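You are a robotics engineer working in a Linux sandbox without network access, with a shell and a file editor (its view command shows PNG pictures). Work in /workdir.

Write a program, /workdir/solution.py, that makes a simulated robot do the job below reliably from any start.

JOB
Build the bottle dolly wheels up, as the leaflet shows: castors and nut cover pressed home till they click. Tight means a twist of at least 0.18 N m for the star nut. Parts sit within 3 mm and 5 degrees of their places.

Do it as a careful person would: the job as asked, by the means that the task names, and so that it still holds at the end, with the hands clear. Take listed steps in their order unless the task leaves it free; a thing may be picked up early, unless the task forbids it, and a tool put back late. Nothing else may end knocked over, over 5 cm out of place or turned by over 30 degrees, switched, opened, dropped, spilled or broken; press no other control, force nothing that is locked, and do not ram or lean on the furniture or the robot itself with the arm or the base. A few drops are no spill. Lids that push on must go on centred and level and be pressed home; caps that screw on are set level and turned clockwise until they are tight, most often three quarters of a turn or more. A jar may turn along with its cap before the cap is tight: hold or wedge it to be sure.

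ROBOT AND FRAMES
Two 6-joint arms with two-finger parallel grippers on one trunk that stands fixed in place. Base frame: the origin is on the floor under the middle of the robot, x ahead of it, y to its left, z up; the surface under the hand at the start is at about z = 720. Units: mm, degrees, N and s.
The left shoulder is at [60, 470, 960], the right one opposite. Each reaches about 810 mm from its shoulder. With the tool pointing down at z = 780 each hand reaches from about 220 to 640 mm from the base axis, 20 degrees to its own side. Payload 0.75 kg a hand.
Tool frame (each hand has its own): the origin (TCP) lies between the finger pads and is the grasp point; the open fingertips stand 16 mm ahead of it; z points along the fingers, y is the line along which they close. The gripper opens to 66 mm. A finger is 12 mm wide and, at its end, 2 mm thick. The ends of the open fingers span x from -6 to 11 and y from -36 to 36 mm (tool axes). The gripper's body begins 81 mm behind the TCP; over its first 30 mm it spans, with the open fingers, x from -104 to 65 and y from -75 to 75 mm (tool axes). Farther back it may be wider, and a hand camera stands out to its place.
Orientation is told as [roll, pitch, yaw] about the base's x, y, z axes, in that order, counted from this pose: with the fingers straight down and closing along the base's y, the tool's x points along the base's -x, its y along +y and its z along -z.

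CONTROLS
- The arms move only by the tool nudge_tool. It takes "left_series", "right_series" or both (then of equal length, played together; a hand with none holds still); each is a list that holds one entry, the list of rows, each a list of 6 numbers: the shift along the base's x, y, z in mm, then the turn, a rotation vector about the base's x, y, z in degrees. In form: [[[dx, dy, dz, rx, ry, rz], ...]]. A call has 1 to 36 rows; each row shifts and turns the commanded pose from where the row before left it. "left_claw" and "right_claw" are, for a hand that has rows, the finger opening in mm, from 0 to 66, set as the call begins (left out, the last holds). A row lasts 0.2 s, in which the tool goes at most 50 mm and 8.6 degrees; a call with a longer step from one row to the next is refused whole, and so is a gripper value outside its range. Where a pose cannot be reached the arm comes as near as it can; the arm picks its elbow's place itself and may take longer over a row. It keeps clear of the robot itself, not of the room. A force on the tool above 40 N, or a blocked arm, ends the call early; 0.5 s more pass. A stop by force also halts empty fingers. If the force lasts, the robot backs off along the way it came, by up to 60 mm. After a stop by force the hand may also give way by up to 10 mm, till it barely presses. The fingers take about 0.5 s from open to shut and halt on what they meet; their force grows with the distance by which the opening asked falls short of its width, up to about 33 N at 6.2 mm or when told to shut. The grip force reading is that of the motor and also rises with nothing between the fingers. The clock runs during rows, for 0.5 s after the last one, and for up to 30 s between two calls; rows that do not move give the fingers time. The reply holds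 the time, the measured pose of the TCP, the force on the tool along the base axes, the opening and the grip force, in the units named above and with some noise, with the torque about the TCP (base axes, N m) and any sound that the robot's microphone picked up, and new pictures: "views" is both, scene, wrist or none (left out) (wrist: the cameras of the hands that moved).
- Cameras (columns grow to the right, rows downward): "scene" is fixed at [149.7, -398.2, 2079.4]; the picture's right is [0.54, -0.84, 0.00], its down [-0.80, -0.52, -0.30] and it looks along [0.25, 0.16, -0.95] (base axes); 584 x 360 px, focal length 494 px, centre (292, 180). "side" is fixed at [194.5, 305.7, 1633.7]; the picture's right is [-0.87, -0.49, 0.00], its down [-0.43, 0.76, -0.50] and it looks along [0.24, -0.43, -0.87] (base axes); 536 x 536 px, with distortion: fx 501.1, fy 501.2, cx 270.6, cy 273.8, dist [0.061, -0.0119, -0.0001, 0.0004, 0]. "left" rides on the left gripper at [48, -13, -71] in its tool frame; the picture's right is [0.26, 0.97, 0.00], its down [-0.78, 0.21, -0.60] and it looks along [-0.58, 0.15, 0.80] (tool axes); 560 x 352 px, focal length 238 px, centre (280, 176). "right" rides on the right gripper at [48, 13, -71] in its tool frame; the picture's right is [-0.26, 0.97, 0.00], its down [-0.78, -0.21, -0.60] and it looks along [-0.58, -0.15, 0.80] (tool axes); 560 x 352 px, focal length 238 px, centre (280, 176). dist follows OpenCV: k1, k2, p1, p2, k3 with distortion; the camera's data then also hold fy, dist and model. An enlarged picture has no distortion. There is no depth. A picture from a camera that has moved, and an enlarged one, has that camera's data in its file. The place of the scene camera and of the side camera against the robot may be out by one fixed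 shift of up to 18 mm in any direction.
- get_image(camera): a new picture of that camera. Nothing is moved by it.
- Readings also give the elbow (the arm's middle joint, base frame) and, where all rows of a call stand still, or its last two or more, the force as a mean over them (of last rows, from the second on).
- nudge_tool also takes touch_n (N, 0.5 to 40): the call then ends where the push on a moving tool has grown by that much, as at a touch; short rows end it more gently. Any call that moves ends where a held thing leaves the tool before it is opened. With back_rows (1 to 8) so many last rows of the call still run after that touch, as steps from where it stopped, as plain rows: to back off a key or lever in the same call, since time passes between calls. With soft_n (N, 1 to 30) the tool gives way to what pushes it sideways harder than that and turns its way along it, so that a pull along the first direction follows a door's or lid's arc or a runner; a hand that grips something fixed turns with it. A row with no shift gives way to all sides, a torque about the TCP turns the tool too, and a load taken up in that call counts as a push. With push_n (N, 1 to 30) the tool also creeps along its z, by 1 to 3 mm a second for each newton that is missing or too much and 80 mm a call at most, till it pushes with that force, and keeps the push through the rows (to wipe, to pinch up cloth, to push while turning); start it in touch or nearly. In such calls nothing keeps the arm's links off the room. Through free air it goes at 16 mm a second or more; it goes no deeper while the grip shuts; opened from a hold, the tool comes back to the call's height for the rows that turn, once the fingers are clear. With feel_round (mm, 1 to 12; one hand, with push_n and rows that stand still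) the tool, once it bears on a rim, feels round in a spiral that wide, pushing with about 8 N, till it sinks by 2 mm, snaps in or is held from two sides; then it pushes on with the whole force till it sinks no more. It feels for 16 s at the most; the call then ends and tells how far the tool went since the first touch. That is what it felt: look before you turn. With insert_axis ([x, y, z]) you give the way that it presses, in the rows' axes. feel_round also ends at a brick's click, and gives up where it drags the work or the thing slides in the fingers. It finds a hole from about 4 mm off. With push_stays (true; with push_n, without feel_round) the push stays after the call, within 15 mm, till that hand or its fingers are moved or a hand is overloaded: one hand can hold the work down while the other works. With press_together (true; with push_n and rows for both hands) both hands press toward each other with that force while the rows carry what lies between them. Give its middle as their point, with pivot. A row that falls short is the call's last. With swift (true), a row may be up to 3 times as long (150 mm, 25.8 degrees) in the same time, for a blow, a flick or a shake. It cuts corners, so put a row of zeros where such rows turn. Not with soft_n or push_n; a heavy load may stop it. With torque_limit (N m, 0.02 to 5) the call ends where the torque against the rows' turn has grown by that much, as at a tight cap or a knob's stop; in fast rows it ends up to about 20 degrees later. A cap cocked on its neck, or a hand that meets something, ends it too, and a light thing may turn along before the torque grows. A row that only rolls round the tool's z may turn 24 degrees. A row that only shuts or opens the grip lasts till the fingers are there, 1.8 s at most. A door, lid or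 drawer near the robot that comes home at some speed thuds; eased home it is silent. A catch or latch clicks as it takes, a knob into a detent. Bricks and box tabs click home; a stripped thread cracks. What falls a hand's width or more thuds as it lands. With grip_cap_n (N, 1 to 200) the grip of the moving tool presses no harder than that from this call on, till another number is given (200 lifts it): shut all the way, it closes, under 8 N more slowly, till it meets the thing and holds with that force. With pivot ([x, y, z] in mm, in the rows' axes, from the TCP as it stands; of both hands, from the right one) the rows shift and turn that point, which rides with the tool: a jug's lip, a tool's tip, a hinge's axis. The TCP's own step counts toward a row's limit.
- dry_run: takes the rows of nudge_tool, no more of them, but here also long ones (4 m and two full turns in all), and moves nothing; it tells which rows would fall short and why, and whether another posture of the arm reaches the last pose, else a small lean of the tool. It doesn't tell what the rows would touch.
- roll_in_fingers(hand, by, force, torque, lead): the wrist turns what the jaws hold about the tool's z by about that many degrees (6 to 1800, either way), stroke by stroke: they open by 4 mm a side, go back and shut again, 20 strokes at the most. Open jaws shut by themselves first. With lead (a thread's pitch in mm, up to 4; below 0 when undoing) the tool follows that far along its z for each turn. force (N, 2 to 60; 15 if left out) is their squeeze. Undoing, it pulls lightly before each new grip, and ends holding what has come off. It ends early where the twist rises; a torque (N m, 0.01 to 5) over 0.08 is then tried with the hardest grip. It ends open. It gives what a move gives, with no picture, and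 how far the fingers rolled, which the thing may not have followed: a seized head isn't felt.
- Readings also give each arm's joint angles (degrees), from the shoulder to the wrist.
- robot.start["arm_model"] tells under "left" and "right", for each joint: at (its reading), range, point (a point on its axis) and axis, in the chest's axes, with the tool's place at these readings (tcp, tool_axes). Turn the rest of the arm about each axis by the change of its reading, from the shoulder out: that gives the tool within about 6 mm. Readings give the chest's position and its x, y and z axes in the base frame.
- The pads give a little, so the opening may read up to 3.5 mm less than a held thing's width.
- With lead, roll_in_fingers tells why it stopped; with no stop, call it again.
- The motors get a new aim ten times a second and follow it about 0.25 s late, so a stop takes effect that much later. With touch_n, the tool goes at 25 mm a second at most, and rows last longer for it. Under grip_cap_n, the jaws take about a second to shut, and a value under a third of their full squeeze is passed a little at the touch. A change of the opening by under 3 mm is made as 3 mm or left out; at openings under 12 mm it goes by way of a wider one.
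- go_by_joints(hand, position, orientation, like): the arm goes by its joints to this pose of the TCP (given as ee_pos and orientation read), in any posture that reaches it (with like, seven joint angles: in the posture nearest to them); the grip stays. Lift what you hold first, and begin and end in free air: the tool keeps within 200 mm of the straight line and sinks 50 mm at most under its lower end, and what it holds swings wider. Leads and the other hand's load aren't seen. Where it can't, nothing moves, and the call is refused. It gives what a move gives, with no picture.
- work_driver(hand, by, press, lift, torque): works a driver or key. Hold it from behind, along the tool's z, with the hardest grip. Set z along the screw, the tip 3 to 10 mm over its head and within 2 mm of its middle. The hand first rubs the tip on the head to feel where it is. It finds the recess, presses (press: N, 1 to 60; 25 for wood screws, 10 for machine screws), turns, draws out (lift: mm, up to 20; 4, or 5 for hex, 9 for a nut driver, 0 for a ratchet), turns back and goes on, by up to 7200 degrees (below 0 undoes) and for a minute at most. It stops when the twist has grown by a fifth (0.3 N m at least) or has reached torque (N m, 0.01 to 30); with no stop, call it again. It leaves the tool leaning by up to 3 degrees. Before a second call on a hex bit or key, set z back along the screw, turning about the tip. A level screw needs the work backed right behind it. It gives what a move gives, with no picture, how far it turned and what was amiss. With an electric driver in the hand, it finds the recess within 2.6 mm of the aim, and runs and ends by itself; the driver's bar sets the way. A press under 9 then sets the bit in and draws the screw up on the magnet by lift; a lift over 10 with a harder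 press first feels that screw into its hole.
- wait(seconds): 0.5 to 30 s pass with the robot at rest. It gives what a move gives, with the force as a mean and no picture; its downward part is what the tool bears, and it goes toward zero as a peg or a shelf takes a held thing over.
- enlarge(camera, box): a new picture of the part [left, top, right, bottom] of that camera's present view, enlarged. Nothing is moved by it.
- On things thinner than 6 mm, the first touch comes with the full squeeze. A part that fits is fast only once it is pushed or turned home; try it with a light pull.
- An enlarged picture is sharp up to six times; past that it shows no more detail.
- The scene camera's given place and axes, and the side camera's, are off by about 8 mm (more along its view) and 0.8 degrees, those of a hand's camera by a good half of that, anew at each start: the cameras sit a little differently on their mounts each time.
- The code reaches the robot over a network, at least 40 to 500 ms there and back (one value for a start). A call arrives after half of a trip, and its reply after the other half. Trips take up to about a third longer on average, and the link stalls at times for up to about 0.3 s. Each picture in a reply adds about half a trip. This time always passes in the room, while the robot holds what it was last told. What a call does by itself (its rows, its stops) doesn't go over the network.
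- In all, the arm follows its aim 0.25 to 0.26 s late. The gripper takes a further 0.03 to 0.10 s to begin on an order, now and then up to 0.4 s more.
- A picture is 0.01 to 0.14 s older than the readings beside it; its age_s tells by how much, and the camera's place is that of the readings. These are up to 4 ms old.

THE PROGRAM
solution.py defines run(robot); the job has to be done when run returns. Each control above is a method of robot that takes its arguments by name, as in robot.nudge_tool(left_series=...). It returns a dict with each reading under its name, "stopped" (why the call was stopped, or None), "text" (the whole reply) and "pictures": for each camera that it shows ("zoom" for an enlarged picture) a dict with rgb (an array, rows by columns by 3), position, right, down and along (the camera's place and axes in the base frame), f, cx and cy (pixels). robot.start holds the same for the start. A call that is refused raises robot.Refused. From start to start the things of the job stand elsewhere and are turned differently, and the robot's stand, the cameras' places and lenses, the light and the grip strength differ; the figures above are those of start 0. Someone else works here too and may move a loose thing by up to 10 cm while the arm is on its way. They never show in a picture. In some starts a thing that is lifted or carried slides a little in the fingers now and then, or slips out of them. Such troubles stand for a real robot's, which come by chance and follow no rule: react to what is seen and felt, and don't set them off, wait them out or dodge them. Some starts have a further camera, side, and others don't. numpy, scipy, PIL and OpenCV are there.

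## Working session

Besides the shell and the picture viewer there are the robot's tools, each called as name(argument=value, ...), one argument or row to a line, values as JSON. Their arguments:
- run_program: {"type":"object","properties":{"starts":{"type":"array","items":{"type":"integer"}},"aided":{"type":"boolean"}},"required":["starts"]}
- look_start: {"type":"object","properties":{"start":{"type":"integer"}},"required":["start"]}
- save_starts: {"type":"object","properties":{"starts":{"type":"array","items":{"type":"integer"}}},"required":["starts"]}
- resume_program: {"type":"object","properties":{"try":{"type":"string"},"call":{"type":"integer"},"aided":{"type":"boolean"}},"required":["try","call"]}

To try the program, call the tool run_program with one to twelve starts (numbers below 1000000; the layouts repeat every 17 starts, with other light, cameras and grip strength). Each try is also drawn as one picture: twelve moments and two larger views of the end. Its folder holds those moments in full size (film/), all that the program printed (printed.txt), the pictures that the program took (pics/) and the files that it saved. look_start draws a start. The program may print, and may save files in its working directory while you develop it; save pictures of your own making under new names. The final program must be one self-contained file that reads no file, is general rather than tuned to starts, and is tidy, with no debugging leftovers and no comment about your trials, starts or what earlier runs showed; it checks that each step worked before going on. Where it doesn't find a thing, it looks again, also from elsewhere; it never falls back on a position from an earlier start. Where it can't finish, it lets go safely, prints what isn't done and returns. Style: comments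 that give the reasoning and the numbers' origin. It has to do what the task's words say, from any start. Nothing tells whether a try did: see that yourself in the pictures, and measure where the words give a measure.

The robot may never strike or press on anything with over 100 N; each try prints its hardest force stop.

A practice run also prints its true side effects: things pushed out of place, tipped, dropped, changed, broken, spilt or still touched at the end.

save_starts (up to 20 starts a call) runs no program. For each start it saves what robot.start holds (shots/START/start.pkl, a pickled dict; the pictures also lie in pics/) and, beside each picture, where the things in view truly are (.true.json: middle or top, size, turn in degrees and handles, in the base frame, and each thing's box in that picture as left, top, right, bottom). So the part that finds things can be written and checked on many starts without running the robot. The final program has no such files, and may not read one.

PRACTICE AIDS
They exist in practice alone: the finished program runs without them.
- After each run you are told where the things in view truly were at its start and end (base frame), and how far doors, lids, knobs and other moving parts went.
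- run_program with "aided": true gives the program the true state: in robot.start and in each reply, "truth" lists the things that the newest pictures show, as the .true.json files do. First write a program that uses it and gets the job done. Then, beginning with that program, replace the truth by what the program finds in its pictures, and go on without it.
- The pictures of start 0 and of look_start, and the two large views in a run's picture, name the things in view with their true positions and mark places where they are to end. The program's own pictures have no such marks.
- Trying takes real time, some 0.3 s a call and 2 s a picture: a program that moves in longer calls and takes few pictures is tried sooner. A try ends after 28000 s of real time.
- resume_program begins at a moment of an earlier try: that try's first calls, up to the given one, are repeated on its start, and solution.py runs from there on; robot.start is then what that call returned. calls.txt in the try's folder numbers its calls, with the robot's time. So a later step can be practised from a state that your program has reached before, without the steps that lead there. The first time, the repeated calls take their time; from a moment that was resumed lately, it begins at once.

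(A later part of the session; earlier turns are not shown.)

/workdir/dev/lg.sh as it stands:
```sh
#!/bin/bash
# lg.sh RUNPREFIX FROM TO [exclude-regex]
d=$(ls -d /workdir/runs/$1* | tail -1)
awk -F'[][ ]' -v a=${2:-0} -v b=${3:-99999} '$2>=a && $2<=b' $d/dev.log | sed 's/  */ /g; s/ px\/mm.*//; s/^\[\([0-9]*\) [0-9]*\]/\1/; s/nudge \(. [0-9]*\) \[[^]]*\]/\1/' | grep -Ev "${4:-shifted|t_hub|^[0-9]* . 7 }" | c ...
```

```bash
cd /workdir; cat src/i_handle.py; cat src/f_bench.py
```

```text
# ---------------------------------------------------------------------------------------------
# Picking up and putting down.
# ---------------------------------------------------------------------------------------------

class Grips:
    """Ways to hold a part: the tool's poses in the part's frame and what each costs, with the
    part's width between the fingers and their opening on the way there. Flat faces can only slide
    and turn between the pads."""

    def __init__(self, girth, opening, choices, flat=False):
        self.girth, self.opening, self.flat = girth, opening, flat
        self.tools, self.costs = (np.array(column) for column in zip(*choices))

    def bite(self):
        """The space that the fingertips sweep as they close."""
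        return Shape([(box((-6, 6), (-self.opening / 2, self.opening / 2), (8, 16)), 'dark')], spacing=1.0)

    def only(self, choices):
        return Grips(self.girth, self.opening, choices, self.flat)


def backed(tool, distance):
    return tool @ pose([0, 0, -distance])


def from_above(point, turn, lean=0, roll=0):
    """With lean below 0 the fingers point away from the camera's side."""
    return pose(point, rz(turn) @ ry(lean) @ rx(roll) @ DOWN_AXES)


def by_the_middle(heights, turns, leans, rolls=(0,)):
    """Grips with the fingertips, which stand 16 mm ahead of the tool's point, at the first of these
    heights or, for want of room, at a later one."""
    return [(backed(from_above((0, 0, height + 5 + abs(lean) / 14), turn, lean, roll), 11),
             (lean / 15) ** 2 + (roll / 6) ** 2 + 1.5 * k)
            for k, height in enumerate(heights) for turn in turns for lean in leans for roll in rolls]


BY_STUD = Grips(13, 40, by_the_middle((30,), range(0, 360, 15), range(-40, 41, 8)))
BY_BOSS = Grips(37.4, 56, by_the_middle((6,), range(0, 360, 15), range(-30, 31, 6)))
BY_FLANGE = Grips(45, 60, by_the_middle((2, 5, 7.5), range(0, 360, 12), range(-48, 49, 6), (0, -8, 8)))
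UPRIGHT = Grips(45, 62, by_the_middle((1,), range(0, 360, 5), (0,)))
BY_RIM = Grips(28, 42, by_the_middle((2, 4.5), range(0, 360, 15), range(-36, 37, 6)))
BY_SIDES = Grips(30, 44, [(from_above((x, 0, 23), 180, lean), (lean / 20) ** 2 + (x + 5) / 30)
                          for x in (-5, 7, 20) for lean in range(-30, 11, 5)], flat=True)
BY_WAIST = Grips(30, 44, [(from_above((0, 0, 23), turn, lean), (lean / 20) ** 2)
                          for turn in (0, 180) for lean in range(-30, 31, 10)])
# Leaning across an arm holds it by its edges, which will do for carrying it.
ANYHOW = Grips(30, 48, [(from_above((x, 0, 23 + 0.3 * abs(roll)), turn, lean, roll),
                         (lean / 25) ** 2 + (roll / 10) ** 2 + abs(x) / 25)
                        for x in (-25, 0, 25) for turn in (0, 180) for lean in range(-40, 41, 10)
                        for roll in range(-36, 37, 6)])
# The wheel is on the far side from the camera, which would else see nothing of the fork.
BY_EARS = Grips(27.8, 48, [(from_above((4, 0, 43), 0, lean), (lean / 15) ** 2) for lean in range(-25, 26, 5)],
                flat=True)
# The gripper leans away from the wheel, if at all, to leave room there for the other hand.
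BY_STEM = Grips(11, 28, [(pose((0, 0, 5), rz(around) @ ry(90)) @ backed(from_above((0, 0, 0), turn, side * lean), short),
                          (lean / 20) ** 2 + (short - 5) / 5)
                         for around in range(0, 360, 10) for turn, side in ((0, 1), (180, -1))
                         for lean in (0, 15, 30) for short in (5, 9, 12)])
# These only do for carrying a fallen castor: on the ears, on the fork's edges and across the wheel.
ROUGH = [Grips(27.8, 40, [(pose(point, ry(around)) @ backed(from_above((0, 0, 0), turn), short), (short - 5) / 6)
                          for point in ((3, 0, 36), AXLE) for around in range(-135, 136, 15)
                          for turn in (0, 180) for short in (5, 11)]),
         Grips(25.8, 38, [(pose((0.8, 0, 25), rx(side * 90) @ ry(around)) @ backed(from_above((0, 0, 0), turn, lean), short),
                           (short - 10) / 5 + (around / 20) ** 2)
                          for side in (1, -1) for around in (-20, 0, 20) for turn in (90, 270)
                          for lean in range(-45, 46, 15) for short in (10, 16, 22)]),
         Grips(40, 51, [(pose(AXLE, rx(side * 90)) @ backed(from_above((0, 0, 0), turn + aside, lean, roll), short),
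                         1 + (short - 10) / 4 + (roll / 15) ** 2 + (aside / 60) ** 2)
                        for side in (1, -1) for turn in (90, 270) for aside in range(-60, 61, 15)
                        for lean in range(-45, 46, 15) for roll in (-12, 0, 12) for short in (10, 14)])]
# For pressing with the fingertips, which stand TIP_GAP over the part: on the cover's top, and astride
# the wheel so that it cannot roll away.
TIP_GAP = 5.0
ON_TOP = {COVER: Grips(14, 14, [(from_above((0, 0, 26 + TIP_GAP), turn), 0) for turn in range(0, 360, 15)]),
          CASTOR: Grips(18, 18, [(from_above((AXLE[0], 0, 86 + TIP_GAP), turn), 0) for turn in (90, 270)])}


class Handler(Surveyor):
    def clear_at(self, hand, tool, openings, ignore=(), extra=()):
        """The room for the gripper at a pose and on its way in."""
        obstacles = self.obstacles(hand, ignore) + list(extra)
        return min(self.gap(hand.fingers(backed(tool, back), opening) + hand.body(hand.joints(backed(tool, back))),
                            obstacles, 6) for back, opening in itertools.product((0, 15, 35), openings))

    def choose(self, hand, thing, grips, targets=None):
        """The best of these grips on a thing with which it can be taken to one of the targets
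        (poses for the thing), as (cost, tool in the thing's frame); None if there is none."""
        tools = thing.pose @ grips.tools
        costs = (grips.costs + hand.strain(tools) + hand.strain(backed(tools, 55))
                 + 0.1 * travel_time(hand.joints(tools), hand.q) + (angle_between(tools[:, :3, 2], -UP) / 45) ** 4)
        # A quick test against the table and the robot's deck spares most of the full ones.
        body = np.vstack([place(at, thinned(shape.skin, 150)) for shape, at in hand.fingers(pose(), grips.opening) + [(PALM, pose())]])
        points = body @ np.swapaxes(tools[:, :3, :3], 1, 2) + tools[:, None, :3, 3]
        inside = [((points > solid.min(0)) & (points < solid.max(0))).all(2) for solid in ROBOT_DECK.corners]
        costs[np.any(inside + [points[..., 2] < TABLE], (0, 2))] = np.inf
        for failed in thing.failed:
            costs += 3 * np.exp(-np.sum((grips.tools - failed) ** 2 * [4, 4, 4, 0.01], (1, 2)))
        if targets is not None:
            ends = np.array(targets)[None] @ grips.tools[:, None]
            later = (hand.strain(ends) + hand.strain(shifted(ends, 50 * UP))
                     + 0.1 * travel_time(hand.joints(ends), hand.joints(tools)[:, None]))
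            costs = costs + later.min(1)
        obstacles, best = self.obstacles(hand), None
        trays = [(tray.shape, tray.pose) for tray in self.all(TRAY) + self.all(RACK)]
        for k in cheapest(costs, 400):
            if best and costs[k] > best[0]:
                break
            # A tray's thin rim must not get between the fingers, which would take the tray along.
            room = self.gap([(grips.bite, tools[k])], trays, 4)
            if room <= 1 or self.gap(hand.fingers(tools[k], grips.opening) + [(PALM, tools[k])], obstacles, 2) <= 1:
                continue
            room = min(room, self.clear_at(hand, tools[k], [grips.opening]),
                       self.clear_at(hand, tools[k], [grips.girth], [thing]))
            cost = costs[k] + (4 - min(room, 4)) ** 2 / 3
            if room > 1 and (best is None or cost < best[0]) and (targets is None or any(
                    self.clear_at(hand, ends[k, j], [grips.girth + 12], [thing]) > 1 for j in cheapest(later[k], 6))):
                best = cost, grips.tools[k]
        return best

    def usable(self, hand, thing, grips):
        """Those of the grips that a hand can take on a thing as it lies, if any, with their costs there."""
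        choices = [self.choose(hand, thing, grips.only([one])) for one in zip(grips.tools, grips.costs)]
        choices = [choice for choice in choices if choice]
        return grips.only([(tool, cost - min(c for c, _ in choices)) for cost, tool in choices]) if choices else grips

    def reach_for(self, hand, thing, grips, grip):
        """Brings the open fingers round a thing, after a last look at it from just before."""
        skin = place(inv(grip), thing.shape.skin)
        mouth = max(20 - skin[(np.abs(skin[:, :2]) < [14, 40]).all(1), 2].min(), 3)
        self.go(hand, hand.joints(backed(thing.pose @ grip, max(55, mouth + 10))), 2, grips.opening)
        before = thing.pose
        if not self.locate(hand, thing):
            raise Lost(thing)
        if np.linalg.norm(offset(thing.pose, before, grip[:3, 3]) / [8, 8, 8, 8, 8, 8]) > 1:
            raise Setback(f'the {thing.kind.name} was not where it had been')
        tool, hand.clicked = thing.pose @ grip, False
        step = hand.line_up(tool, tool[:3, 2], mouth, within=1.0)
        free = hand.force
        hand.check(hand.shift(step))
        miss = tool[:3, 3] - hand.tool[:3, 3]
        if np.linalg.norm(miss) > 4.5 and (free - hand.force) @ tool[:3, 2] < 4:  # only friction held it back
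            hand.check(hand.shift(miss))
            miss = tool[:3, 3] - hand.tool[:3, 3]
        if np.linalg.norm(miss) > 6:
            hand.shift(-tool[:3, 2] * mouth)
            raise Setback(f'the fingers did not get round the {thing.kind.name}')
        if miss @ tool[:3, 2] > 1:
            hand.check(hand.shift(tool[:3, 2] * (miss @ tool[:3, 2])))

    def close_on(self, hand, thing, grips, grip):
        hold = inv(hand.tool) @ thing.pose
        hand.grip(0)
        if not -5 < hand.width - grips.girth < 6:
            hand.grip(grips.opening)
            hand.shift(-hand.tool[:3, 2] * 40)
            raise Setback(f'the fingers did not get hold of the {thing.kind.name}')
        hand.load, hand.girth, hand.grips, hand.meant = thing, hand.width, grips, grip
        hand.hold = hand.squared(hold)

    def measure_hold(self, hand):
        """Finds how the load sits in the fingers, which shift it as they close and may let it slide.
        As it must be there, a lower bar will do: the dark parts show few edges from so near, and
        glare may hide the colour."""
        thing, picture, flat = hand.load, hand.picture(hand.load.surround(6)), hand.grips.flat
        hold = hand.squared(hand.hold) if flat else hand.hold
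        doubt = np.kron(np.eye(2), hand.tool[:3, :3]) * ((4, 0.7, 4, 1, 5, 0.8) if flat else (3, 3, 3, 4, 4, 4))
        slips = [[np.zeros(6)], np.vstack([np.eye(6), -np.eye(6)])[::2] * [7, 7, 7, 12, 12, 12]]
        best, spread = Sighting(thing.pose), doubt @ doubt.T
        for steps in slips:
            guesses, capture = [hand.tool @ moved(hold, step, inv(hold)[:3, 3]) for step in steps], 4
            if hand.grips is BY_EARS:
                guesses, capture = [castor_from_behind(picture, guesses, spread)], 0
            best = max(best, self.examine(picture, thing.shape, guesses, spread, thing, capture),
                       key=lambda sighting: sighting.score - 0.02 * (sighting is not best))
            if best.edges > 0.66 or steps is not slips[0] and best.edges > 0.58:
                break
        found = best.edges + max(best.colour, 0.5) / 4 > 0.68
        if found:
            thing.pose, hand.hold = best.pose, inv(hand.tool) @ best.pose
        return found

    def grasp(self, hand, things, grips, targets=None):
        """Looks at whichever of the things is the easiest to take to one of the targets, and shuts
        the fingers on it."""
        for thing in things[:1] if len(things) == 1 else self.by_ease(hand, things, grips, targets):
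            if not self.inspect(hand, thing):
                raise Lost(thing)
            choice = self.choose(hand, thing, grips, targets)
            if choice:
                thing.source = thing.pose
                thing.failed.append(choice[1])
                self.reach_for(hand, thing, grips, choice[1])
                self.close_on(hand, thing, grips, choice[1])
                thing.failed.clear()
                return
        raise NoGrip(f'the {hand.side} hand finds no grip on the {things[0].kind.name}')

    def by_ease(self, hand, things, grips, targets):
        choices = [(self.choose(hand, thing, grips, targets), thing) for thing in things]
        return [thing for _, thing in sorted((c for c in choices if c[0]), key=lambda c: c[0][0] - 9 * c[1].stray)]

    def lift(self, hand, height=40):
        """Lifts the load straight up, and then if need be out from under the robot's deck."""
        start = hand.tool
        ends = [hand.joints(shifted(start, (ahead, 0, height))) for ahead in (0, 20, 40)]
        deck = [self.gap([(hand.load.shape, hand.tool_at(q) @ hand.hold)], [(ROBOT_DECK, pose())], 12) for q in ends]
        hand.follow(hand.straight(shifted(start, min(height, 24) * UP), 8) + [ends[np.argmax(deck)]], pace=10, rest=1)
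        self.measure_hold(hand)

    def let_go(self, hand, back=45):
        before = hand.tool
        hand.relax()
        if hand.load in self.things and np.linalg.norm((hand.tool - before)[:3, 3]) > 10:
            raise Setback(f'the {hand.load.kind.name} has come off its support')
        opening, hand.load = hand.girth + 16, None
        hand.grip(opening)
        hand.follow(hand.straight(backed(hand.tool, back), 10), pace=15, rest=1)

    def meeting(self, giver, taker, grips):
        """Where the giver should hold its load, and by which of the grips the taker should get it
        there. Both hands point down as far as they can, and keep low in case it falls."""
        aloft = pose(2 * TABLE * UP)  # whether the fingers miss each other does not depend on where they meet
        holding = giver.fingers(aloft @ inv(giver.hold)) + [(PALM, aloft @ inv(giver.hold))]
        rooms = np.array([self.gap(taker.fingers(tool, grips.opening) + taker.fingers(tool, grips.girth) + [(PALM, tool)],
                                   holding, 4) for tool in aloft @ grips.tools])
        fares = grips.costs + np.where(rooms > 0.5, (4 - rooms) ** 2 / 3, np.inf)
        places = box(range(270, 480, 50), range(-160, 161, 40), range(810, 980, 40))
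        turns, options = Rotation.random(4000, random_state=0).as_matrix(), []
        for j in cheapest(fares, 3):
            pointing = np.array([inv(giver.hold)[:3, 2], grips.tools[j, :3, 2]])
            poses = pose(places[:, None], turns[((turns @ pointing.T)[:, 2] < -0.35).all(1)]).reshape(-1, 4, 4)
            tools, takes = poses @ inv(giver.hold), poses @ grips.tools[j]
            costs = (fares[j] + (poses[:, 2, 3] - TABLE) / 120 + giver.strain(tools) + giver.strain(backed(tools, 45))
                     + taker.strain(takes) + taker.strain(backed(takes, 80)))
            options += [(costs[k], giver.joints(tools[k]), takes[k], grips.tools[j]) for k in cheapest(costs, 400)]
        for _, q, take, grip in sorted(options, key=lambda option: option[0]):
            if (self.room(giver, q) >= ROOM and self.room(taker, taker.joints(take), grips.opening) >= ROOM
                    and self.clear_at(taker, take, [grips.opening], [giver.load], giver.body(q)) > 4):
                return q, grip
        raise Setback('the hands cannot meet')

    def hand_over(self, giver, grips, target):
        """Passes the load to the other hand, by one of the grips with which that gets to the target."""
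        taker, thing, ends = self.other(giver), giver.load, target @ grips.tools
        later = 2 * (taker.strain(ends) + taker.strain(shifted(ends, 50 * UP)))
        for _ in range(3):
            self.park(taker)
            posture, grip = self.meeting(giver, taker, grips.only(zip(grips.tools, grips.costs + later)))
            self.go(giver, posture, 2)
            # The arms may disagree by some mm up here, so the taker goes by its own looks.
            self.go(taker, taker.joints(backed(thing.pose @ grip, 75)), 2, grips.opening)
            if not self.locate(taker, thing):
                giver.grip(0)
                giver.check(True)
                raise Setback(f'the {thing.kind.name} is not to be seen in the {giver.side} hand')
            take = thing.pose @ grip  # it may hang so that the hands have to meet otherwise
            if (max(taker.strain(take), taker.strain(backed(take, 75))) < 1.2
                    and self.clear_at(taker, take, [grips.opening], [thing]) > 0):
                break
        self.reach_for(taker, thing, grips, grip)
        self.close_on(taker, thing, grips, grip)
        giver.load = None
        self.let_go(giver)
        self.park(giver)

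    def put_down(self, hand, targets):
        """Sets the load on the table or a tray, at the handiest of the targets."""
        thing, tools = hand.load, np.reshape(targets, (-1, 4, 4)) @ inv(hand.hold)
        costs = hand.strain(tools) + hand.strain(shifted(tools, 40 * UP)) + 0.1 * travel_time(hand.joints(tools), hand.q)
        best = next((k for k in cheapest(costs, 40) if self.clear_at(hand, tools[k], [hand.girth + 12]) > -2), None)
        if best is None:
            raise Setback(f'there is no room to put down the {thing.kind.name}')
        self.go(hand, hand.joints(shifted(tools[best], 30 * UP)))
        hand.check(hand.shift(hand.line_up(shifted(tools[best], -3 * UP), -UP, 9, within=2.0), pace=3))
        self.let_go(hand)
        thing.pose = pose([*thing.pose[:2, 3], targets[best][2, 3]], targets[best][:3, :3])

    def drag(self, hand, thing, grips):
        """With the fingertips on its top, draws a thing out of a corner to where it can be gripped."""
        start, tips, options = thing.pose, ON_TOP[thing.kind], []
        for step in prism(circle(18, step=30)[1:], 0, 0)[:12]:
            thing.pose = shifted(start, step)
            options += [(choice[0], tuple(step)) for choice in [self.choose(hand, thing, grips)] if choice]
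        thing.pose = start
        choice = self.choose(hand, thing, tips)
        if not options or not choice:
            raise NoGrip(f'the {thing.kind.name} cannot be got at')
        self.reach_for(hand, thing, tips, choice[1])
        hand.shift(-TIP_GAP * UP, pace=2.5)
        tool, step = hand.tool, np.array(min(options)[1])
        hand.check(hand.press([shifted(tool, share * step) for share in (0, 0.5, 1)], 6, pace=3))
        thing.pose = shifted(thing.pose, (hand.tool - tool)[:3, 3] * [1, 1, 0])
        hand.relax()
        hand.follow(hand.straight(backed(hand.tool, 40), 10), pace=15, rest=1)

    def move(self, hand, things, grips, targets):
        """Takes one of the things, or the one already held, to one of the targets."""
        if not hand.load:
            self.park(self.other(hand))
            self.grasp(hand, things, grips, targets)
            self.lift(hand)
        self.put_down(hand, targets)


# ---------------------------------------------------------------------------------------------
# The bench: what is known to be where, and moving the hands among it.
# ---------------------------------------------------------------------------------------------

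PARKED = {'left': np.array([40.0, -25, 115, 0, 80, 0]), 'right': np.array([-40.0, -25, 115, 0, 80, 0])}
ROOM = 20.0  # kept free in travel, where the hand lags and cuts corners


class Thing:
    def __init__(self, kind, where):
        self.kind, self.shape, self.pose = kind, kind.shape, where
        self.source = where  # from where it was last picked up
        self.stray = False  # whether it has fallen or been moved, and may lie in the way
        self.failed = []  # grips that did not work on it

    @property
    def centre(self):
        return place(self.pose, self.shape.centre)

    @property
    def tilt(self):
        return angle_between(self.pose[:3, 2], UP)

    @property
    def at_rest(self):
        """The pose, levelled if the thing can only stand on the table."""
        if self.kind in (TRAY, RACK, HUB) or self.kind.name == 'dolly':
            return pose([*self.pose[:2, 3], TABLE], rz(heading(self.pose[:3, 0])))
        return self.pose

    def surround(self, reach):
        """Points that span the thing and this much round it."""
        corners = box((-reach, reach), (-reach, reach), (0,))
        return (place(self.pose, self.shape.hull)[:, None] + corners).reshape(-1, 3)


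def cheapest(costs, count):
    """The indices of the lowest costs, without infinite ones."""
    return np.argsort(costs, None)[:min(count, np.isfinite(costs).sum())]


def travel_time(a, b):
    """Roughly, in seconds: the wrist turns by 42 degrees a second, the big joints by 25."""
    return np.max(np.abs(a - b) / [25, 25, 30, 42, 42, 42], -1)


class Bench:
    def __init__(self, robot):
        self.robot = robot
        self.left, self.right = Hand(robot, 'left'), Hand(robot, 'right')
        self.things = []
        self.wall, self.first_x = None, None  # the leaflet's pose, and how far off the hub was found
        # Until the parts are known, the hands keep above the tallest: a castor in its block.
        self.floor = TABLE + 78

    def other(self, hand):
        return self.left if hand is self.right else self.right

    def all(self, kind):
        return [thing for thing in self.things if thing.kind is kind]

    def obstacles(self, hand, ignore=()):
        other = self.other(hand)
        fixed = [(ROBOT_DECK, pose())] + ([] if self.wall is None else [(WALL, self.wall)])
        return ([(t.shape, t.pose) for t in self.things if t is not hand.load and t not in ignore]
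                + fixed + other.fingers() + other.body(other.q))

    def gap(self, parts, obstacles, limit=ROOM):
        """The least distance of these (shape, pose) pairs from the table and the obstacles."""
        points = np.vstack([place(where, shape.skin) for shape, where in parts])
        limit = min(limit, points[:, 2].min() - self.floor)
        for shape, where in obstacles:
            if any(np.linalg.norm(place(at, part.centre) - place(where, shape.centre))
                   < part.radius + shape.radius + limit for part, at in parts):
                limit = shape.distance(place(inv(where), points), limit)
        return limit

    def room(self, hand, q, opening=None, ignore=(), loaded=True):
        tool = hand.tool_at(q)
        parts = hand.fingers(tool, opening) + hand.body(q)
        if loaded and hand.load:
            parts.append((hand.load.shape, tool @ hand.hold))
        return self.gap(parts, self.obstacles(hand, ignore))

    def passes(self, hand, stops, opening, room):
        """Whether the way through these postures has so much room, except near its tight ends."""
        path = np.vstack([np.linspace(a, b, int(travel_time(a, b) * 10) + 2)[1:] for a, b in zip(stops, stops[1:])])
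        tips = hand.tool_at(path)[:, :3, 3]
        needed = np.full(len(path), room - 0.1)
        for end in (stops[0], stops[-1]):
            away = np.linalg.norm(tips - hand.tool_at(end)[:3, 3], axis=1)
            needed = np.minimum(needed, self.room(hand, end, opening) - 2 + away * room / 100)
        return all(self.room(hand, q, opening) >= least for q, least in zip(path, needed))

    def detours(self, hand, goal):
        def raised(q, height, ahead=0):
            tool = hand.tool_at(q)
            inward = unit((SHOULDERS[hand.side] - tool[:3, 3]) * [1, 1, 0])
            ways = [shifted(tool, height * (UP + share * inward) + [ahead, 0, 0]) for share in (0, 0.3, 0.7)]
            return [hand.joints(way) for way in ways if np.isfinite(hand.strain(way))][:1]

        yield []
        for height, ahead in ((30, 0), (70, 0), (30, 40), (130, 0), (90, 70), (200, 0)):
            up, down = raised(hand.q, height, ahead), raised(goal, height, ahead)
            yield from (up, down, up + down)
        yield raised(hand.q, 100) + [PARKED[hand.side]] + raised(goal, 100)

    def go(self, hand, goal, rest=0, opening=None):
        """Takes a hand to a posture by the shortest way that is free; slowly, if it is tight."""
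        widest = max(hand.width, opening or 0)
        for room, pace in ((ROOM, 45), (ROOM / 3, 15)):
            for stops in self.detours(hand, goal):
                if self.passes(hand, [hand.q, *stops, goal], widest, room):
                    return hand.follow([*stops, goal], pace, rest, opening)
        raise Setback(f'the {hand.side} hand has no free way')

    def park(self, *hands):
        for hand in hands:
            if travel_time(hand.q, PARKED[hand.side]) > 0.2:
                self.go(hand, PARKED[hand.side])
```

```bash
cd /workdir; ls runs/051_start105 | head -50; for r in runs/051_*; do echo $r; grep 'cal \[' $r/dev.log | cut -c1-260 | sed 's/sd.*misfit/misfit/; s/  */ /g'; done
```

```text
calls.txt
cams.pkl
ck_108.pkl
ck_114.pkl
ck_1427.pkl
ck_1596.pkl
ck_1840.pkl
ck_1880.pkl
ck_1994.pkl
ck_2024.pkl
ck_203.pkl
ck_2145.pkl
ck_2196.pkl
ck_241.pkl
ck_2448.pkl
ck_28.pkl
ck_3445.pkl
ck_61.pkl
ck_81.pkl
dev.log
film
film.png
fits
pics
printed.txt
solution.py
runs/051_start102
[23 50] cal [ -0.28 0.42 -0.18 -6.19 -1.28 -1.34 3.39 -1.18 -3.25 -0.14 0.22 0.06 545.09 -132.9 718.88 53.06] misfit 1.09
[99 161] cal [ -0.04 -0.12 -0.03 2.49 0.16 1.69 -1.29 3.06 -4.58 -0.38 -0.28 -0.11 473.42 -89.97 722.07 -1.48] misfit 0.56
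runs/051_start104
[24 48] cal [ 0.11 0.55 -0.86 -3.36 1.48 -3.99 0.55 -1.09 -11.08 0.02 -0. -0.21 418.12 -41.7 720.5 52.33] misfit 0.76
[91 147] cal [ 0.12 0.04 -0.41 0.55 1.62 -2.76 2.61 1.05 3.83 -0.27 -0.03 -0.19 373.07 -3.47 721.06 54.51] misfit 0.72
runs/051_start105
[24 48] cal [ -0.01 0.07 0.21 0.49 1.46 -1.78 -0.01 -3.28 -6.69 0. -0.02 -0.11 398.17 -59.06 717.4 23.44] misfit 0.65
[104 163] cal [ 0.21 -0.39 -0.11 -2.3 -0.33 -1.7 0.09 -1.77 -16.31 -0.05 0.35 0.18 374.64 -44.2 721.35 23.48] misfit 1.06
runs/051_start107
[23 49] cal [ 0.1 0.07 -0.26 0.94 0.47 -0.35 -3.95 1.42 -4.11 -0.03 -0.19 -0.12 459.54 -35.57 719.42 38.1 ] misfit 0.56
[88 149] cal [ 0.01 0.01 -0.31 0.14 0.34 -4.16 0.51 2.33 9.48 -0.02 0.22 -0.05 448.23 -54.4 720.62 39.72] misfit 0.67
runs/051_start108
[24 50] cal [ -0.02 0.05 0.51 0.05 0.18 -4.25 -4.46 4.68 -4.65 -0.3 0.38 0.12 387.83 -65.32 717.15 25.89] misfit 0.76
[86 156] cal [ -0.09 0.06 -0.08 2.4 -0.97 2.17 1.37 1.06 -1.99 -0.03 -0.02 0.08 389.84 -66.2 720.49 26.24] misfit 0.53
runs/051_start109
[23 49] cal [ 0.17 0.32 -0.78 1.95 3.6 -1.68 -0.75 -2.05 2.61 -0.12 -0.19 -0.22 498.89 -70.25 719.87 36.31] misfit 0.91
[96 165] cal [ -0.04 -0.06 -0.04 1.82 0.51 -0.48 -0.03 -4.36 -6.32 -0.41 -0.1 -0.1 423.73 -58.6 721.12 66.95] misfit 0.53
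runs/051_start110
[24 52] cal [ -0.05 0.19 -0.2 -0.77 0.44 2.07 -2.04 1.73 -9.22 -0.2 0. 0.13 385. -93.92 719.33 44.05] misfit 0.54
[100 180] cal [ -0. -0.15 -0.08 -0.89 -1.03 -2.08 -0.98 -0.01 5.36 0.36 0.05 -0.06 375.41 -10.17 720.93 43.92] misfit 0.51
runs/051_start111
[23 46] cal [ 0.19 0.16 0.13 -1.29 2.47 -0.25 3.28 3.22 5.99 0.04 0.29 0.16 553.79 -90.32 718.04 41.89] misfit 0.76
[92 155] cal [ 0.05 -0.52 0.21 -2.48 -0.36 2.37 0.41 -0.41 -0.47 -0.16 0.09 0.18 453.96 -75.68 721.04 25.96] misfit 0.84
runs/051_start112
[24 60] cal [ 0.04 0.56 -0.8 -0.68 0.13 -1.63 0.16 -2.67 4.42 -0.3 -0.11 -0.17 449.05 -106.81 719.62 50.16] misfit 0.40
[99 195] cal [ -0. -0.19 0.02 1.94 0.44 2.72 -1.99 1.52 -1.27 -0.02 0.36 0.42 458.08 -122.39 721.55 50.81] misfit 0.65
runs/051_start114
[26 55] cal [ -0.01 -0.09 -0.46 2.98 -0.58 -1.65 -1.86 5.13 15.77 0.03 0.03 -0.04 289.32 -65.96 719.5 31.53] misfit 0.75
[94 151] cal [ 0.22 -0.57 -0.4 -1.16 1.4 -4.81 3.66 -1.27 0.04 -0.23 0.11 -0.19 368.49 -99.61 721.14 31.92] misfit 1.17
runs/051_start115
[24 59] cal [ 0.03 0.19 -0.48 -1.84 0.9 0.28 0.48 -2.06 -3.08 0. 0.13 0.1 433.82 -55.06 720.64 33.08] misfit 0.73
[101 204] cal [ 0.01 -0.13 0.09 -2.26 0.4 -1.73 -1.65 0.48 7.76 0.2 -0.28 -0.27 362.68 -50.56 719.52 3.84] misfit 0.42
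runs/051_start117
[23 54] cal [ -0.1 0.28 -0.17 -0.87 -0.38 -0.33 1.54 -1.15 0.56 -0.3 0.04 -0.01 394.04 -142.86 719.05 9.18] misfit 0.76
[91 173] cal [ -0.03 -0.03 -0.19 2.38 0.52 -1.85 -2.81 -2.73 -4.83 -0.05 0.46 0.28 424.02 -137.11 721.13 10.4 ] misfit 0.51
```

```bash
cd /workdir; for r in runs/051_*; do echo -n "$r: "; grep -E 'ENTER' $r/dev.log | awk '{k=$4; ok=($0 ~ /True/)?"+":"-"; if(k!=p) printf " %s:",substr(k,1,3); p=k; printf "%s",ok}'; echo; done; grep -E 'STEP|SETBACK' runs/051_start105/dev.log | cut -c1-100
```

```text
runs/051_start102:  arm:-+++++ cla:+ sta:+ nut:+ cas:+-++++
runs/051_start104:  arm:++-++-+ cla:+ sta:+ nut:+ cas:+++++
runs/051_start105:  arm:---++------------------------------------------------------------+--------+------------+ cla:+ sta:+ nut:+ cas:--------++----------+------------------------------------------------+
runs/051_start107:  arm:++--+++ cla:+ sta:+ nut:+ cas:+++-++
runs/051_start108:  arm:+++++ cla:+ sta:+ nut:+ cas:-++-+++
runs/051_start109:  arm:++-----+-----++ cla:+ sta:+ nut:+ cas:-+++++
runs/051_start110:  arm:-+--+-++-+ cla:+ sta:+ nut:+ cas:+-+-++
runs/051_start111:  arm:+++++ cla:+ sta:+ nut:+ cas:-+++++
runs/051_start112:  arm:+++++ cla:+ sta:+ nut:+ cas:+-+++-+
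runs/051_start114:  arm:+++---+-+ cla:+ sta:+ nut:+ cas:+++++
runs/051_start115:  arm:+++----+-+ cla:-+ sta:+ nut:+ cas:+++-++
runs/051_start117:  arm:+++++ cla:+ sta:+ nut:+ cas:+-++++
[28 54] STEP calibrate right 72s cpu 4s
[61 54] STEP take_stock  114s cpu 24s
[81 114] STEP site_hub  40s cpu 1s
[108 168] STEP calibrate left 67s cpu 4s
[114 168] STEP g arm 5 [(n 10s cpu 2s
[203 295] STEP add arm 1 220s cpu 4s
[241 352] STEP add arm 2 110s cpu 2s
[386 547] SETBACK the arm would not go onto its seat
[521 722] SETBACK the arm would not go onto its seat
[696 970] SETBACK the arm would not go onto its seat
[828 1139] SETBACK the arm would not go onto its seat
[1002 1384] SETBACK the arm would not go onto its seat
[1136 1558] SETBACK the arm would not go onto its seat
[1290 1769] SETBACK the arm would not go onto its seat
[1290 1769] SETBACK the dolly cannot be turned
[1427 1971] STEP add arm 3 3101s cpu 52s
[1572 2187] SETBACK the arm would not go onto its seat
[1596 2220] STEP add arm 4 365s cpu 35s
[1746 2428] SETBACK the arm would not go onto its seat
[1840 2546] STEP add arm 5 557s cpu 13s
[1880 2607] STEP add clamp plate 1 104s cpu 5s
[1994 2800] STEP add star nut 1 669s cpu 13s
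[2024 2851] STEP add nut cover 1 129s cpu 8s
[2130 3020] SETBACK the castor would not go onto its seat
[2145 3038] STEP add castor 1 470s cpu 17s
[2196 3134] STEP add castor 2 200s cpu 12s
[2371 3392] SETBACK the castor would not go onto its seat
[2448 3511] STEP add castor 3 862s cpu 25s
[2636 3796] SETBACK the castor would not go onto its seat
[2768 3967] SETBACK the castor would not go onto its seat
[2778 3987] SETBACK the left hand finds no grip on the castor
[2947 4227] SETBACK the castor would not go onto its seat
[3105 4456] SETBACK the castor would not go onto its seat
[3252 4658] SETBACK the castor would not go onto its seat
[3390 4843] SETBACK the castor would not go onto its seat
[3400 4863] SETBACK the left hand finds no grip on the castor
[3445 4945] STEP add castor 4 2921s cpu 86s
[3445 4945] SETBACK no castor can be gripped as it lies
[3445 4945] SETBACK no castor can be gripped as it lies
[3445 4945] SETBACK no castor can be gripped as it lies
[3445 4945] SETBACK no castor can be gripped as it lies
[3445 4945] SETBACK no castor can be gripped as it lies
[3445 4945] SETBACK no castor can be gripped as it lies
[3445 4945] SETBACK no castor can be gripped as it lies
[3445 4945] SETBACK no castor can be gripped as it lies
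[3445 4945] SETBACK no castor can be gripped as it lies
[3445 4945] SETBACK no castor can be gripped as it lies
```

```bash
cd /workdir; W=170 dev/lg.sh 051_start105 241 292 'TEXT|^[0-9]* . 7 '; cat dev/fits.py; cat dev/off.py
```

```text
241 fit#113 t_dolly e0.77 w0.73 c0.94 s0.45 [337.5 -7.4 745.6] yaw 55.4 tilt 0.1
241 fit#114 t_hub e0.74 w0.71 c0.96 s0.42 [372.1 -31.2 745.6] yaw 55.7 tilt 0.1
241 SEATED arm True [-0.43 -0.47 0.9 0.22 -1.21 -0.13]
241 STEP add arm 2 110s cpu 2s
241 CHECKPOINT add arm 2 241
241 > grasp left
242 l 12 {'left_claw': 66.0} -> [419.1, 245.2, 838.5] F [4.4, -2.9, -2.3] M [0.05, 0.01, 0.02] w 66.0 
243 fit#115 arm e0.72 w0.66 c0.98 s1.00 [394.1 241.7 736. ] yaw -85.6 tilt 1.5
244 fit#116 tray e0.67 w0.60 c0.98 s0.39 [393.3 243.6 726.7] yaw 4.3 tilt 0.0
244 fit#117 arm e0.84 w0.82 c1.00 s0.49 [337.9 238. 736.6] yaw -85.5 tilt 4.4
245 l 14 {'left_claw': 44.0} -> [394.4, 251.6, 800.8] F [3.9, -2.1, -1.8] M [0.01, 0.03, -0.06] w 44.0 
246 fit#118 arm e0.81 w0.75 c1.00 s0.85 [393.9 241.8 736.1] yaw -85.8 tilt 2.6
247 l 8 -> [394.4, 248.4, 769.7] F [-0.9, 0.8, 1.7] M [0.05, 0.01, 0.01] w 44.0 
247 lined up [ -0.44 -0.72 -22.02 -0.13 -0.14 -0.16] step [ -0.93 0.27 -21.98]
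248 l 4 -> [394.4, 248.5, 748.0] F [-0.8, 0.2, 1.0] M [0.05, 0.07, -0.04] w 44.0 
248 shifted [ 0.32 0.31 -21.73 0.09 -0.15 0.08]
249 l 1 {'left_claw': 0.0} -> [394.7, 248.5, 747.9] F [0.3, -0.3, 4.3] M [-0.04, 0.08, -0.04] w 29.0 
250 l 8 -> [392.8, 249.6, 783.5] F [-0.3, -0.4, -3.0] M [-0.02, -0.01, 0.01] w 29.0 
251 fit#119 arm e0.78 w0.69 c1.00 s0.61 [389.2 242.4 772.2] yaw -85.8 tilt 2.6
251 > take_aim left arm
252 l 30 -> [308.9, 38.3, 825.9] F [-2.8, 4.2, 0.4] M [0.09, -0.02, 0.04] w 29.0 
253 fit#120 arm e0.72 w0.69 c0.99 s0.61 [304.6 41.6 814.6] yaw 55.8 tilt 0.4
254 fit#121 t_dolly e0.79 w0.75 c0.91 s0.55 [320.2 -35.3 745.7] yaw 55.3 tilt 0.1
254 fit#122 t_hub e0.80 w0.74 c0.89 s0.53 [373.3 -32.5 745.7] yaw 55.7 tilt 0.1
254 mis [-118.45 1. 80.55 0.3 -0.09 0.08]
255 l 4 -> [422.8, 42.3, 788.6] F [-4.0, 4.1, -0.4] M [0.08, 0.01, 0.02] w 29.0 
256 l 8 -> [423.3, 37.2, 772.4] F [0.9, -1.0, 1.3] M [0.06, 0.05, -0.03] w 29.0 
257 l 8 -> [420.2, 36.1, 771.8] F [-2.0, 1.2, 1.1] M [-0.01, 0.08, 0.0] w 29.0 
258 l 8 -> [420.5, 36.0, 773.3] F [1.3, -1.0, 0.7] M [0.01, 0.04, -0.01] w 29.0 
259 l 8 -> [420.4, 36.3, 771.6] F [-1.2, -0.1, 1.5] M [0.05, 0.06, 0.03] w 29.0 
260 l 8 -> [421.6, 36.7, 771.8] F [0.9, 0.8, 1.7] M [0.06, 0.09, -0.02] w 29.0 
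260 lined up [ 0.3 -0.13 -3.48 0.02 0.12 -0.03] step [ 0.01 -0.02 -3.48]
261 fit#123 arm e0.75 w0.69 c0.99 s0.61 [418.2 38.5 761.3] yaw 55.7 tilt 0.2
262 fit#124 t_dolly e0.72 w0.68 c0.91 s0.19 [320. -36.8 746. ] yaw 55.3 tilt 0.0
262 fit#125 t_hub e0.73 w0.70 c0.88 s0.15 [373.2 -34. 746. ] yaw 55.5 tilt 0.0
262 mis [-4.62 -0.51 27.22 -0.11 -0.13 -0. ]
263 l 8 -> [422.5, 35.7, 771.5] F [-0.8, 1.4, 0.6] M [-0.01, 0.0, 0.01] w 29.0 
264 l 8 -> [421.2, 36.7, 773.5] F [-1.7, 1.7, 1.0] M [0.07, 0.07, 0.0] w 29.0 
265 l 8 -> [421.8, 34.5, 774.1] F [0.3, -1.0, 0.8] M [0.04, 0.04, 0.01] w 29.0 
265 lined up [ 0.01 0.69 -5.5 -0.07 0. -0.16] step [ 0.02 -0.03 -5.49]
266 fit#126 arm e0.76 w0.69 c0.99 s0.61 [418.3 36.3 763.3] yaw 55.9 tilt 0.3
267 fit#127 t_dolly e0.72 w0.63 c0.94 s0.18 [319.7 -36.9 746. ] yaw 55.2 tilt 0.1
267 fit#128 t_hub e0.69 w0.63 c0.92 s0.13 [372.9 -34.1 746. ] yaw 55.4 tilt 0.1
267 mis [-4.2 -2.47 28.97 0.05 -0.25 0.22]
268 l 8 -> [421.2, 35.2, 773.0] F [0.8, -1.0, 1.1] M [0.0, 0.03, -0.02] w 29.0 
268 lined up [ 0.33 -0.21 -4.43 0.1 0.09 -0.19] step [ 0.02 -0.02 -4.44]
269 fit#129 arm e0.75 w0.69 c0.99 s0.61 [417.6 37.3 762.1] yaw 55.8 tilt 0.2
270 fit#130 t_dolly e0.75 w0.72 c0.92 s0.19 [319.8 -36.8 745.8] yaw 55.2 tilt 0.0
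270 fit#131 t_hub e0.73 w0.70 c0.88 s0.14 [372.9 -34. 745.9] yaw 55.5 tilt 0.0
270 mis [-4.97 -1.68 27.94 0.04 -0.18 0.21]
271 shifted [ 4.8 2.57 -9.39 -0.11 0.17 0.08]
272 l 6 -> [418.9, 38.8, 765.8] F [0.4, -0.9, -2.6] M [-0.05, -0.03, 0.03] w 28.9 
273 fit#132 arm e0.77 w0.72 c0.99 s0.60 [415.2 40.8 754.9] yaw 55.9 tilt 2.5
273 ENTER arm [-1.5 0. ] False [-0.18 0.83 18.67 -0.07 -0.01 0.29]
274 l 8 -> [421.7, 33.5, 772.2] F [0.1, -1.1, 0.7] M [0.06, 0.06, 0.0] w 28.9 
275 l 8 -> [421.8, 34.9, 771.5] F [-0.8, 1.8, 1.5] M [0.03, 0.06, -0.01] w 28.9 
275 lined up [ 0.06 -0.44 -3.03 -0.01 0.03 0.24] step [ 0.01 -0.01 -3.03]
276 fit#133 arm e0.77 w0.73 c0.99 s0.60 [418.5 37.7 759.6] yaw 55.5 tilt 0.3
277 fit#134 t_dolly e0.72 w0.68 c0.86 s0.18 [317.7 -36.5 744.9] yaw 56.9 tilt 0.1
277 fit#135 t_hub e0.77 w0.76 c0.82 s0.14 [370.3 -32. 744.9] yaw 57.8 tilt 0.1
277 mis [-1.17 -3.53 26.34 0. -0.25 -1.8 ]
278 l 8 -> [418.6, 38.4, 772.5] F [0.5, -1.2, 0.8] M [0.03, 0.04, -0.04] w 28.9 
279 l 8 -> [417.7, 38.5, 770.0] F [-1.1, 1.9, 0.1] M [0.03, 0.04, -0.02] w 28.9 
280 l 8 -> [416.6, 36.4, 772.2] F [0.5, -0.3, 1.3] M [0.06, -0.01, -0.03] w 28.9 
281 l 8 -> [416.1, 37.4, 770.3] F [-1.8, 1.8, 0.1] M [0.03, 0.03, -0.02] w 28.9 
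282 l 8 -> [416.5, 37.8, 769.5] F [-2.7, 2.9, 1.6] M [0.05, 0.02, -0.03] w 28.9 
282 lined up [ 1.18 -0.31 -1.74 -0.44 -0.31 -0.01] step [ 0. -0.01 -1.74]
283 fit#136 arm e0.77 w0.72 c0.99 s0.60 [412.7 40.3 758.5] yaw 57.3 tilt 0.7
284 fit#137 t_dolly e0.75 w0.71 c0.91 s0.20 [318. -36.1 745.4] yaw 57.1 tilt 0.1
284 fit#138 t_hub e0.72 w0.70 c0.87 s0.16 [370.8 -31.4 745.4] yaw 57.6 tilt 0.1
284 mis [-5.78 -2.38 24.67 0.61 0.19 -0.24]
285 l 8 -> [416.2, 38.6, 770.1] F [-2.5, 1.8, 0.8] M [0.02, 0.02, 0.03] w 28.9 
286 l 8 -> [419.3, 37.4, 774.8] F [1.4, -1.9, 0.0] M [0.07, 0.01, -0.07] w 28.9 
287 l 8 -> [418.0, 39.0, 772.1] F [-0.7, 1.7, 0.0] M [0.05, 0.03, -0.03] w 28.9 
287 lined up [-0.14 -0.74 -3.89 -0.41 -0.25 0.25] step [ 0.01 -0.02 -3.9 ]
288 fit#139 arm e0.77 w0.74 c0.99 s0.60 [414.7 41.8 761.1] yaw 57.3 tilt 0.4
289 fit#140 t_dolly e0.76 w0.71 c0.90 s0.19 [318.2 -35.8 745.7] yaw 57.2 tilt 0.0
289 fit#141 t_hub e0.75 w0.72 c0.86 s0.16 [371. -31.1 745.7] yaw 57.7 tilt 0.0
289 mis [-3.99 -1.31 26.92 0.39 -0. -0.34]
290 shifted [ 4.61 1.68 -6.62 -0.37 -0.05 0.1 ]
291 l 6 -> [417.2, 40.7, 769.2] F [0.9, -1.9, -4.1] M [0.02, -0.04, 0.02] w 28.9 
292 fit#142 arm e0.77 w0.72 c0.99 s0.60 [413.3 43.3 758.1] yaw 57.6 tilt 0.8
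292 ENTER arm [-1.5 0. ] False [ 0.68 0.22 20.49 0.02 -0.05 -0.25]
import sys,glob,cv2,numpy as np
run=sorted(glob.glob('/workdir/runs/%s*'%sys.argv[1]))[-1]; F=sorted(glob.glob(run+'/fits/*.jpg'))
want=eval(sys.argv[2]) if len(sys.argv)>2 else None
F=[f for f in F if want is None or (want in f if isinstance(want,str) else int(f.split('/')[-1].split('_')[0]) in want)]
cols=int(sys.argv[3]) if len(sys.argv)>3 else 6; W=min(1700//cols,840); H=W*352//560
M=np.zeros(((len(F)+cols-1)//cols*H,cols*W,3),np.uint8)
for k,f in enumerate(F): M[k//cols*H:k//cols*H+H,k%cols*W:k%cols*W+W]=cv2.resize(cv2.imread(f),(W,H),interpolation=cv2.INTER_AREA if W<560 else cv2.INTER_CUBIC)
cv2.imwrite('/workdir/view/a.png',M); print(run,len(F))
import os,sys,glob,json
_cwd=os.getcwd(); os.chdir('/tmp')
exec(''.join(open(f).read() for f in sorted(glob.glob('/workdir/src/*.py')))+open('/workdir/dev/hooks.py').read())
os.chdir(_cwd)
def rundir(r): return sorted(glob.glob('/workdir/runs/%s*'%r))[-1]
def zoomdata(r,n):
    d=json.load(open(rundir(r)+'/pics/%03d_zoom.json'%n)); d['rgb']=cv2.imread(rundir(r)+'/pics/%03d_zoom.png'%n)[...,::-1].copy(); return d
def loadck(r,n):
    class U(pickle.Unpickler):
        def persistent_load(s,i): return None if i=='robot' else KINDS[i[1:]] if i[0]=='K' else KINDS[i[1:]].shape if i[0]=='S' else globals()[i[1:]]
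    return U(open(rundir(r)+'/ck_%d.pkl'%n,'rb')).load()[0]
def sheet(ims,cols,fn='/workdir/view/a.png',sc=1):
    if sc!=1: ims=[cv2.resize(i,None,fx=sc,fy=sc,interpolation=cv2.INTER_AREA if sc<1 else cv2.INTER_CUBIC) for i in ims]
    H=max(i.shape[0] for i in ims); W=max(i.shape[1] for i in ims)
    M=np.zeros(((len(ims)+cols-1)//cols*H,cols*W,3),np.uint8)
    for k,im in enumerate(ims): M[k//cols*H:k//cols*H+im.shape[0],k%cols*W:k%cols*W+im.shape[1]]=im
    cv2.imwrite(fn,M[...,::-1])
def cams(r):
    out={}
    with open(rundir(r)+'/cams.pkl','rb') as f:
        while True:
            try: n,z,c,fi=pickle.load(f); out[n]=(z,c,fi)
            except EOFError: return out
def pic_of(r,n):
    C=cams(r); z,c,fi=C[n]; z-=min(v[0] for v in C.values())-1; F=sorted(glob.glob(rundir(r)+'/pics/*_zoom.json'),key=lambda f:int(os.path.basename(f).split('_')[0]))
    f=F[len(F)-len(C)+z-1]
    return Picture(zoomdata(r,int(os.path.basename(f).split('_')[0])),c,[(FINGERS[k],w) for k,w in fi])
def wire(pic,shape,T,im,col=(0,255,0)):
    for u in pic.project(place(T,shape.points[shape.visible_edges(place(inv(T),pic.pose[:3,3]))])):
        if abs(u).max()<5000: cv2.circle(im,tuple(np.round(u*16).astype(int)),12,col,-1,cv2.LINE_AA,4)
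    return im
```

```bash
cd /workdir; awk -F'[][ ]' '$2>=254 && $2<=273' runs/051_start105/dev.log | grep -v 'fit#' | cut -c1-200; cat src/a_geom.py | sed -n 1,122p
```

```text
[254 374] mis [-118.45    1.     80.55    0.3    -0.09    0.08]
[255 377]    nudge l 4 [115.6   6.  -37.1   0.7   0.4   0.9]  -> [422.8, 42.3, 788.6] F [-4.0, 4.1, -0.4] M [0.08, 0.01, 0.02] w 29.0 
[256 379]    nudge l 8 [ -0.2  -2.6 -19.2  -0.2  -0.3  -0.1]  -> [423.3, 37.2, 772.4] F [0.9, -1.0, 1.3] M [0.06, 0.05, -0.03] w 29.0 
[257 381]    nudge l 8 [-1.5 -0.6 -0.1  0.   0.   0. ]  -> [420.2, 36.1, 771.8] F [-2.0, 1.2, 1.1] M [-0.01, 0.08, 0.0] w 29.0 
[258 383]    nudge l 8 [1.  0.3 0.4 0.  0.  0. ]  -> [420.5, 36.0, 773.3] F [1.3, -1.0, 0.7] M [0.01, 0.04, -0.01] w 29.0 
[259 386]    nudge l 8 [ 0.6  0.2 -0.4  0.   0.   0. ]  -> [420.4, 36.3, 771.6] F [-1.2, -0.1, 1.5] M [0.05, 0.06, 0.03] w 29.0 
[260 388]    nudge l 8 [0.6 0.1 0.3 0.  0.  0. ]  -> [421.6, 36.7, 771.8] F [0.9, 0.8, 1.7] M [0.06, 0.09, -0.02] w 29.0 
[260 388] lined up [ 0.3  -0.13 -3.48  0.02  0.12 -0.03] step [ 0.01 -0.02 -3.48]
[262 388] mis [-4.62 -0.51 27.22 -0.11 -0.13 -0.  ]
[263 390]    nudge l 8 [-0.1 -1.5  0.6  0.2 -0.1  0. ]  -> [422.5, 35.7, 771.5] F [-0.8, 1.4, 0.6] M [-0.01, 0.0, 0.01] w 29.0 
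[264 393]    nudge l 8 [-0.7 -0.5  1.   0.   0.   0. ]  -> [421.2, 36.7, 773.5] F [-1.7, 1.7, 1.0] M [0.07, 0.07, 0.0] w 29.0 
[265 395]    nudge l 8 [ 0.4 -0.9 -0.5  0.   0.   0. ]  -> [421.8, 34.5, 774.1] F [0.3, -1.0, 0.8] M [0.04, 0.04, 0.01] w 29.0 
[265 395] lined up [ 0.01  0.69 -5.5  -0.07  0.   -0.16] step [ 0.02 -0.03 -5.49]
[267 395] mis [-4.2  -2.47 28.97  0.05 -0.25  0.22]
[268 398]    nudge l 8 [-0.1  0.6 -1.2 -0.   0.1 -0.2]  -> [421.2, 35.2, 773.0] F [0.8, -1.0, 1.1] M [0.0, 0.03, -0.02] w 29.0 
[268 398] lined up [ 0.33 -0.21 -4.43  0.1   0.09 -0.19] step [ 0.02 -0.02 -4.44]
[270 398] mis [-4.97 -1.68 27.94  0.04 -0.18  0.21]
[271 400]    nudge l 7 [  0.   -0.  -14.4   0.    0.    0. ]  -> [422.3, 34.8, 763.0] F [-4.6, 4.3, 8.0] M [-0.11, 0.19, -0.08] w 28.9 
[271 400] shifted [ 4.8   2.57 -9.39 -0.11  0.17  0.08]
[272 402]    nudge l 6 [ 2.3 -2.7 28.4 -0.7 -0.6  0.1]  -> [418.9, 38.8, 765.8] F [0.4, -0.9, -2.6] M [-0.05, -0.03, 0.03] w 28.9 
[273 402] ENTER arm [-1.5  0. ] False [-0.18  0.83 18.67 -0.07 -0.01  0.29]
import copy
import functools
import itertools
import re

import cv2
import numpy as np
from scipy.optimize import least_squares
from scipy.spatial import ConvexHull, cKDTree
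from scipy.spatial.transform import Rotation

# ---------------------------------------------------------------------------------------------
# Geometry. Poses are 4 x 4 matrices, lengths mm, angles degrees.
# ---------------------------------------------------------------------------------------------

UP = np.array([0.0, 0.0, 1.0])
DOWN_AXES = np.diag([-1.0, 1.0, -1.0])  # the tool's axes at orientation [0, 0, 0]


def unit(v):
    v = np.asarray(v, float)
    return v / np.maximum(np.linalg.norm(v, axis=-1, keepdims=True), 1e-12)


def rot(vector):
    return Rotation.from_rotvec(np.asarray(vector, float), degrees=True).as_matrix()


def rotvec(matrix):
    return Rotation.from_matrix(matrix).as_rotvec(degrees=True)


def about(axis, angle):
    """Rotation about the x, y or z axis (0, 1, 2); the angle may be an array."""
    angle = np.radians(np.asarray(angle, float))
    i, j = (axis + 1) % 3, (axis + 2) % 3
    m = np.zeros(angle.shape + (3, 3))
    m[..., axis, axis] = 1
    m[..., i, i] = m[..., j, j] = np.cos(angle)
    m[..., j, i] = np.sin(angle)
    m[..., i, j] = -np.sin(angle)
    return m


def rx(angle):
    return about(0, angle)


def ry(angle):
    return about(1, angle)


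def rz(angle):
    return about(2, angle)


def pose(position=(0, 0, 0), axes=None):
    position = np.asarray(position, float)
    axes = np.eye(3) if axes is None else np.asarray(axes)
    t = np.zeros(np.broadcast_shapes(position.shape[:-1], axes.shape[:-2]) + (4, 4))
    t[..., :3, :3], t[..., :3, 3], t[..., 3, 3] = axes, position, 1
    return t


def inv(t):
    back = np.swapaxes(t[..., :3, :3], -1, -2)
    return pose(-(back @ t[..., :3, 3:])[..., 0], back)


def place(t, points):
    return np.asarray(points, float) @ t[:3, :3].T + t[:3, 3]


def shifted(t, shift):
    return pose(shift) @ t


def turned(t, vector, centre):
    """The pose t, turned by a rotation vector about a point."""
    return pose(centre, rot(vector)) @ pose(-np.asarray(centre, float)) @ t


def heading(v):
    return np.degrees(np.arctan2(v[..., 1], v[..., 0]))


def wrap(angle, period=360.0):
    return (angle + period / 2) % period - period / 2


def angle_between(a, b):
    return np.degrees(np.arccos(np.clip(np.sum(unit(a) * unit(b), -1), -1, 1)))


def swing(a, b):
    """The smallest rotation vector that takes direction a to direction b."""
    return unit(np.cross(a, b)) * angle_between(a, b)


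def nearest_turn(where, like, repeats):
    """A pose turned about its own z, by whole steps of so many to a turn (0: by any amount), to
    come nearest to another."""
    turn = heading((where[:3, :3].T @ like[:3, :3])[:, 0])
    return where @ pose(axes=rz(turn - wrap(turn, 360 / repeats) if repeats else turn))


def circle(radius, centre=(0, 0), start=0.0, end=360.0, step=10.0):
    a = np.radians(np.linspace(start, end, int(np.ceil(abs(end - start) / step)) + 1))
    return np.stack([np.cos(a), np.sin(a)], 1) * radius + centre


def prism(outline, low, high):
    return np.vstack([np.c_[outline, np.full(len(outline), float(z))] for z in (low, high)])


def lathe(profile, centre=(0, 0), step=10.0):
    """Corners of a body of revolution about z from its (radius, height) pairs."""
    return np.vstack([prism(circle(r, centre, step=step)[:-1], z, z) for r, z in profile])


def box(x, y, z):
    return np.array(list(itertools.product(x, y, z)), float)
```

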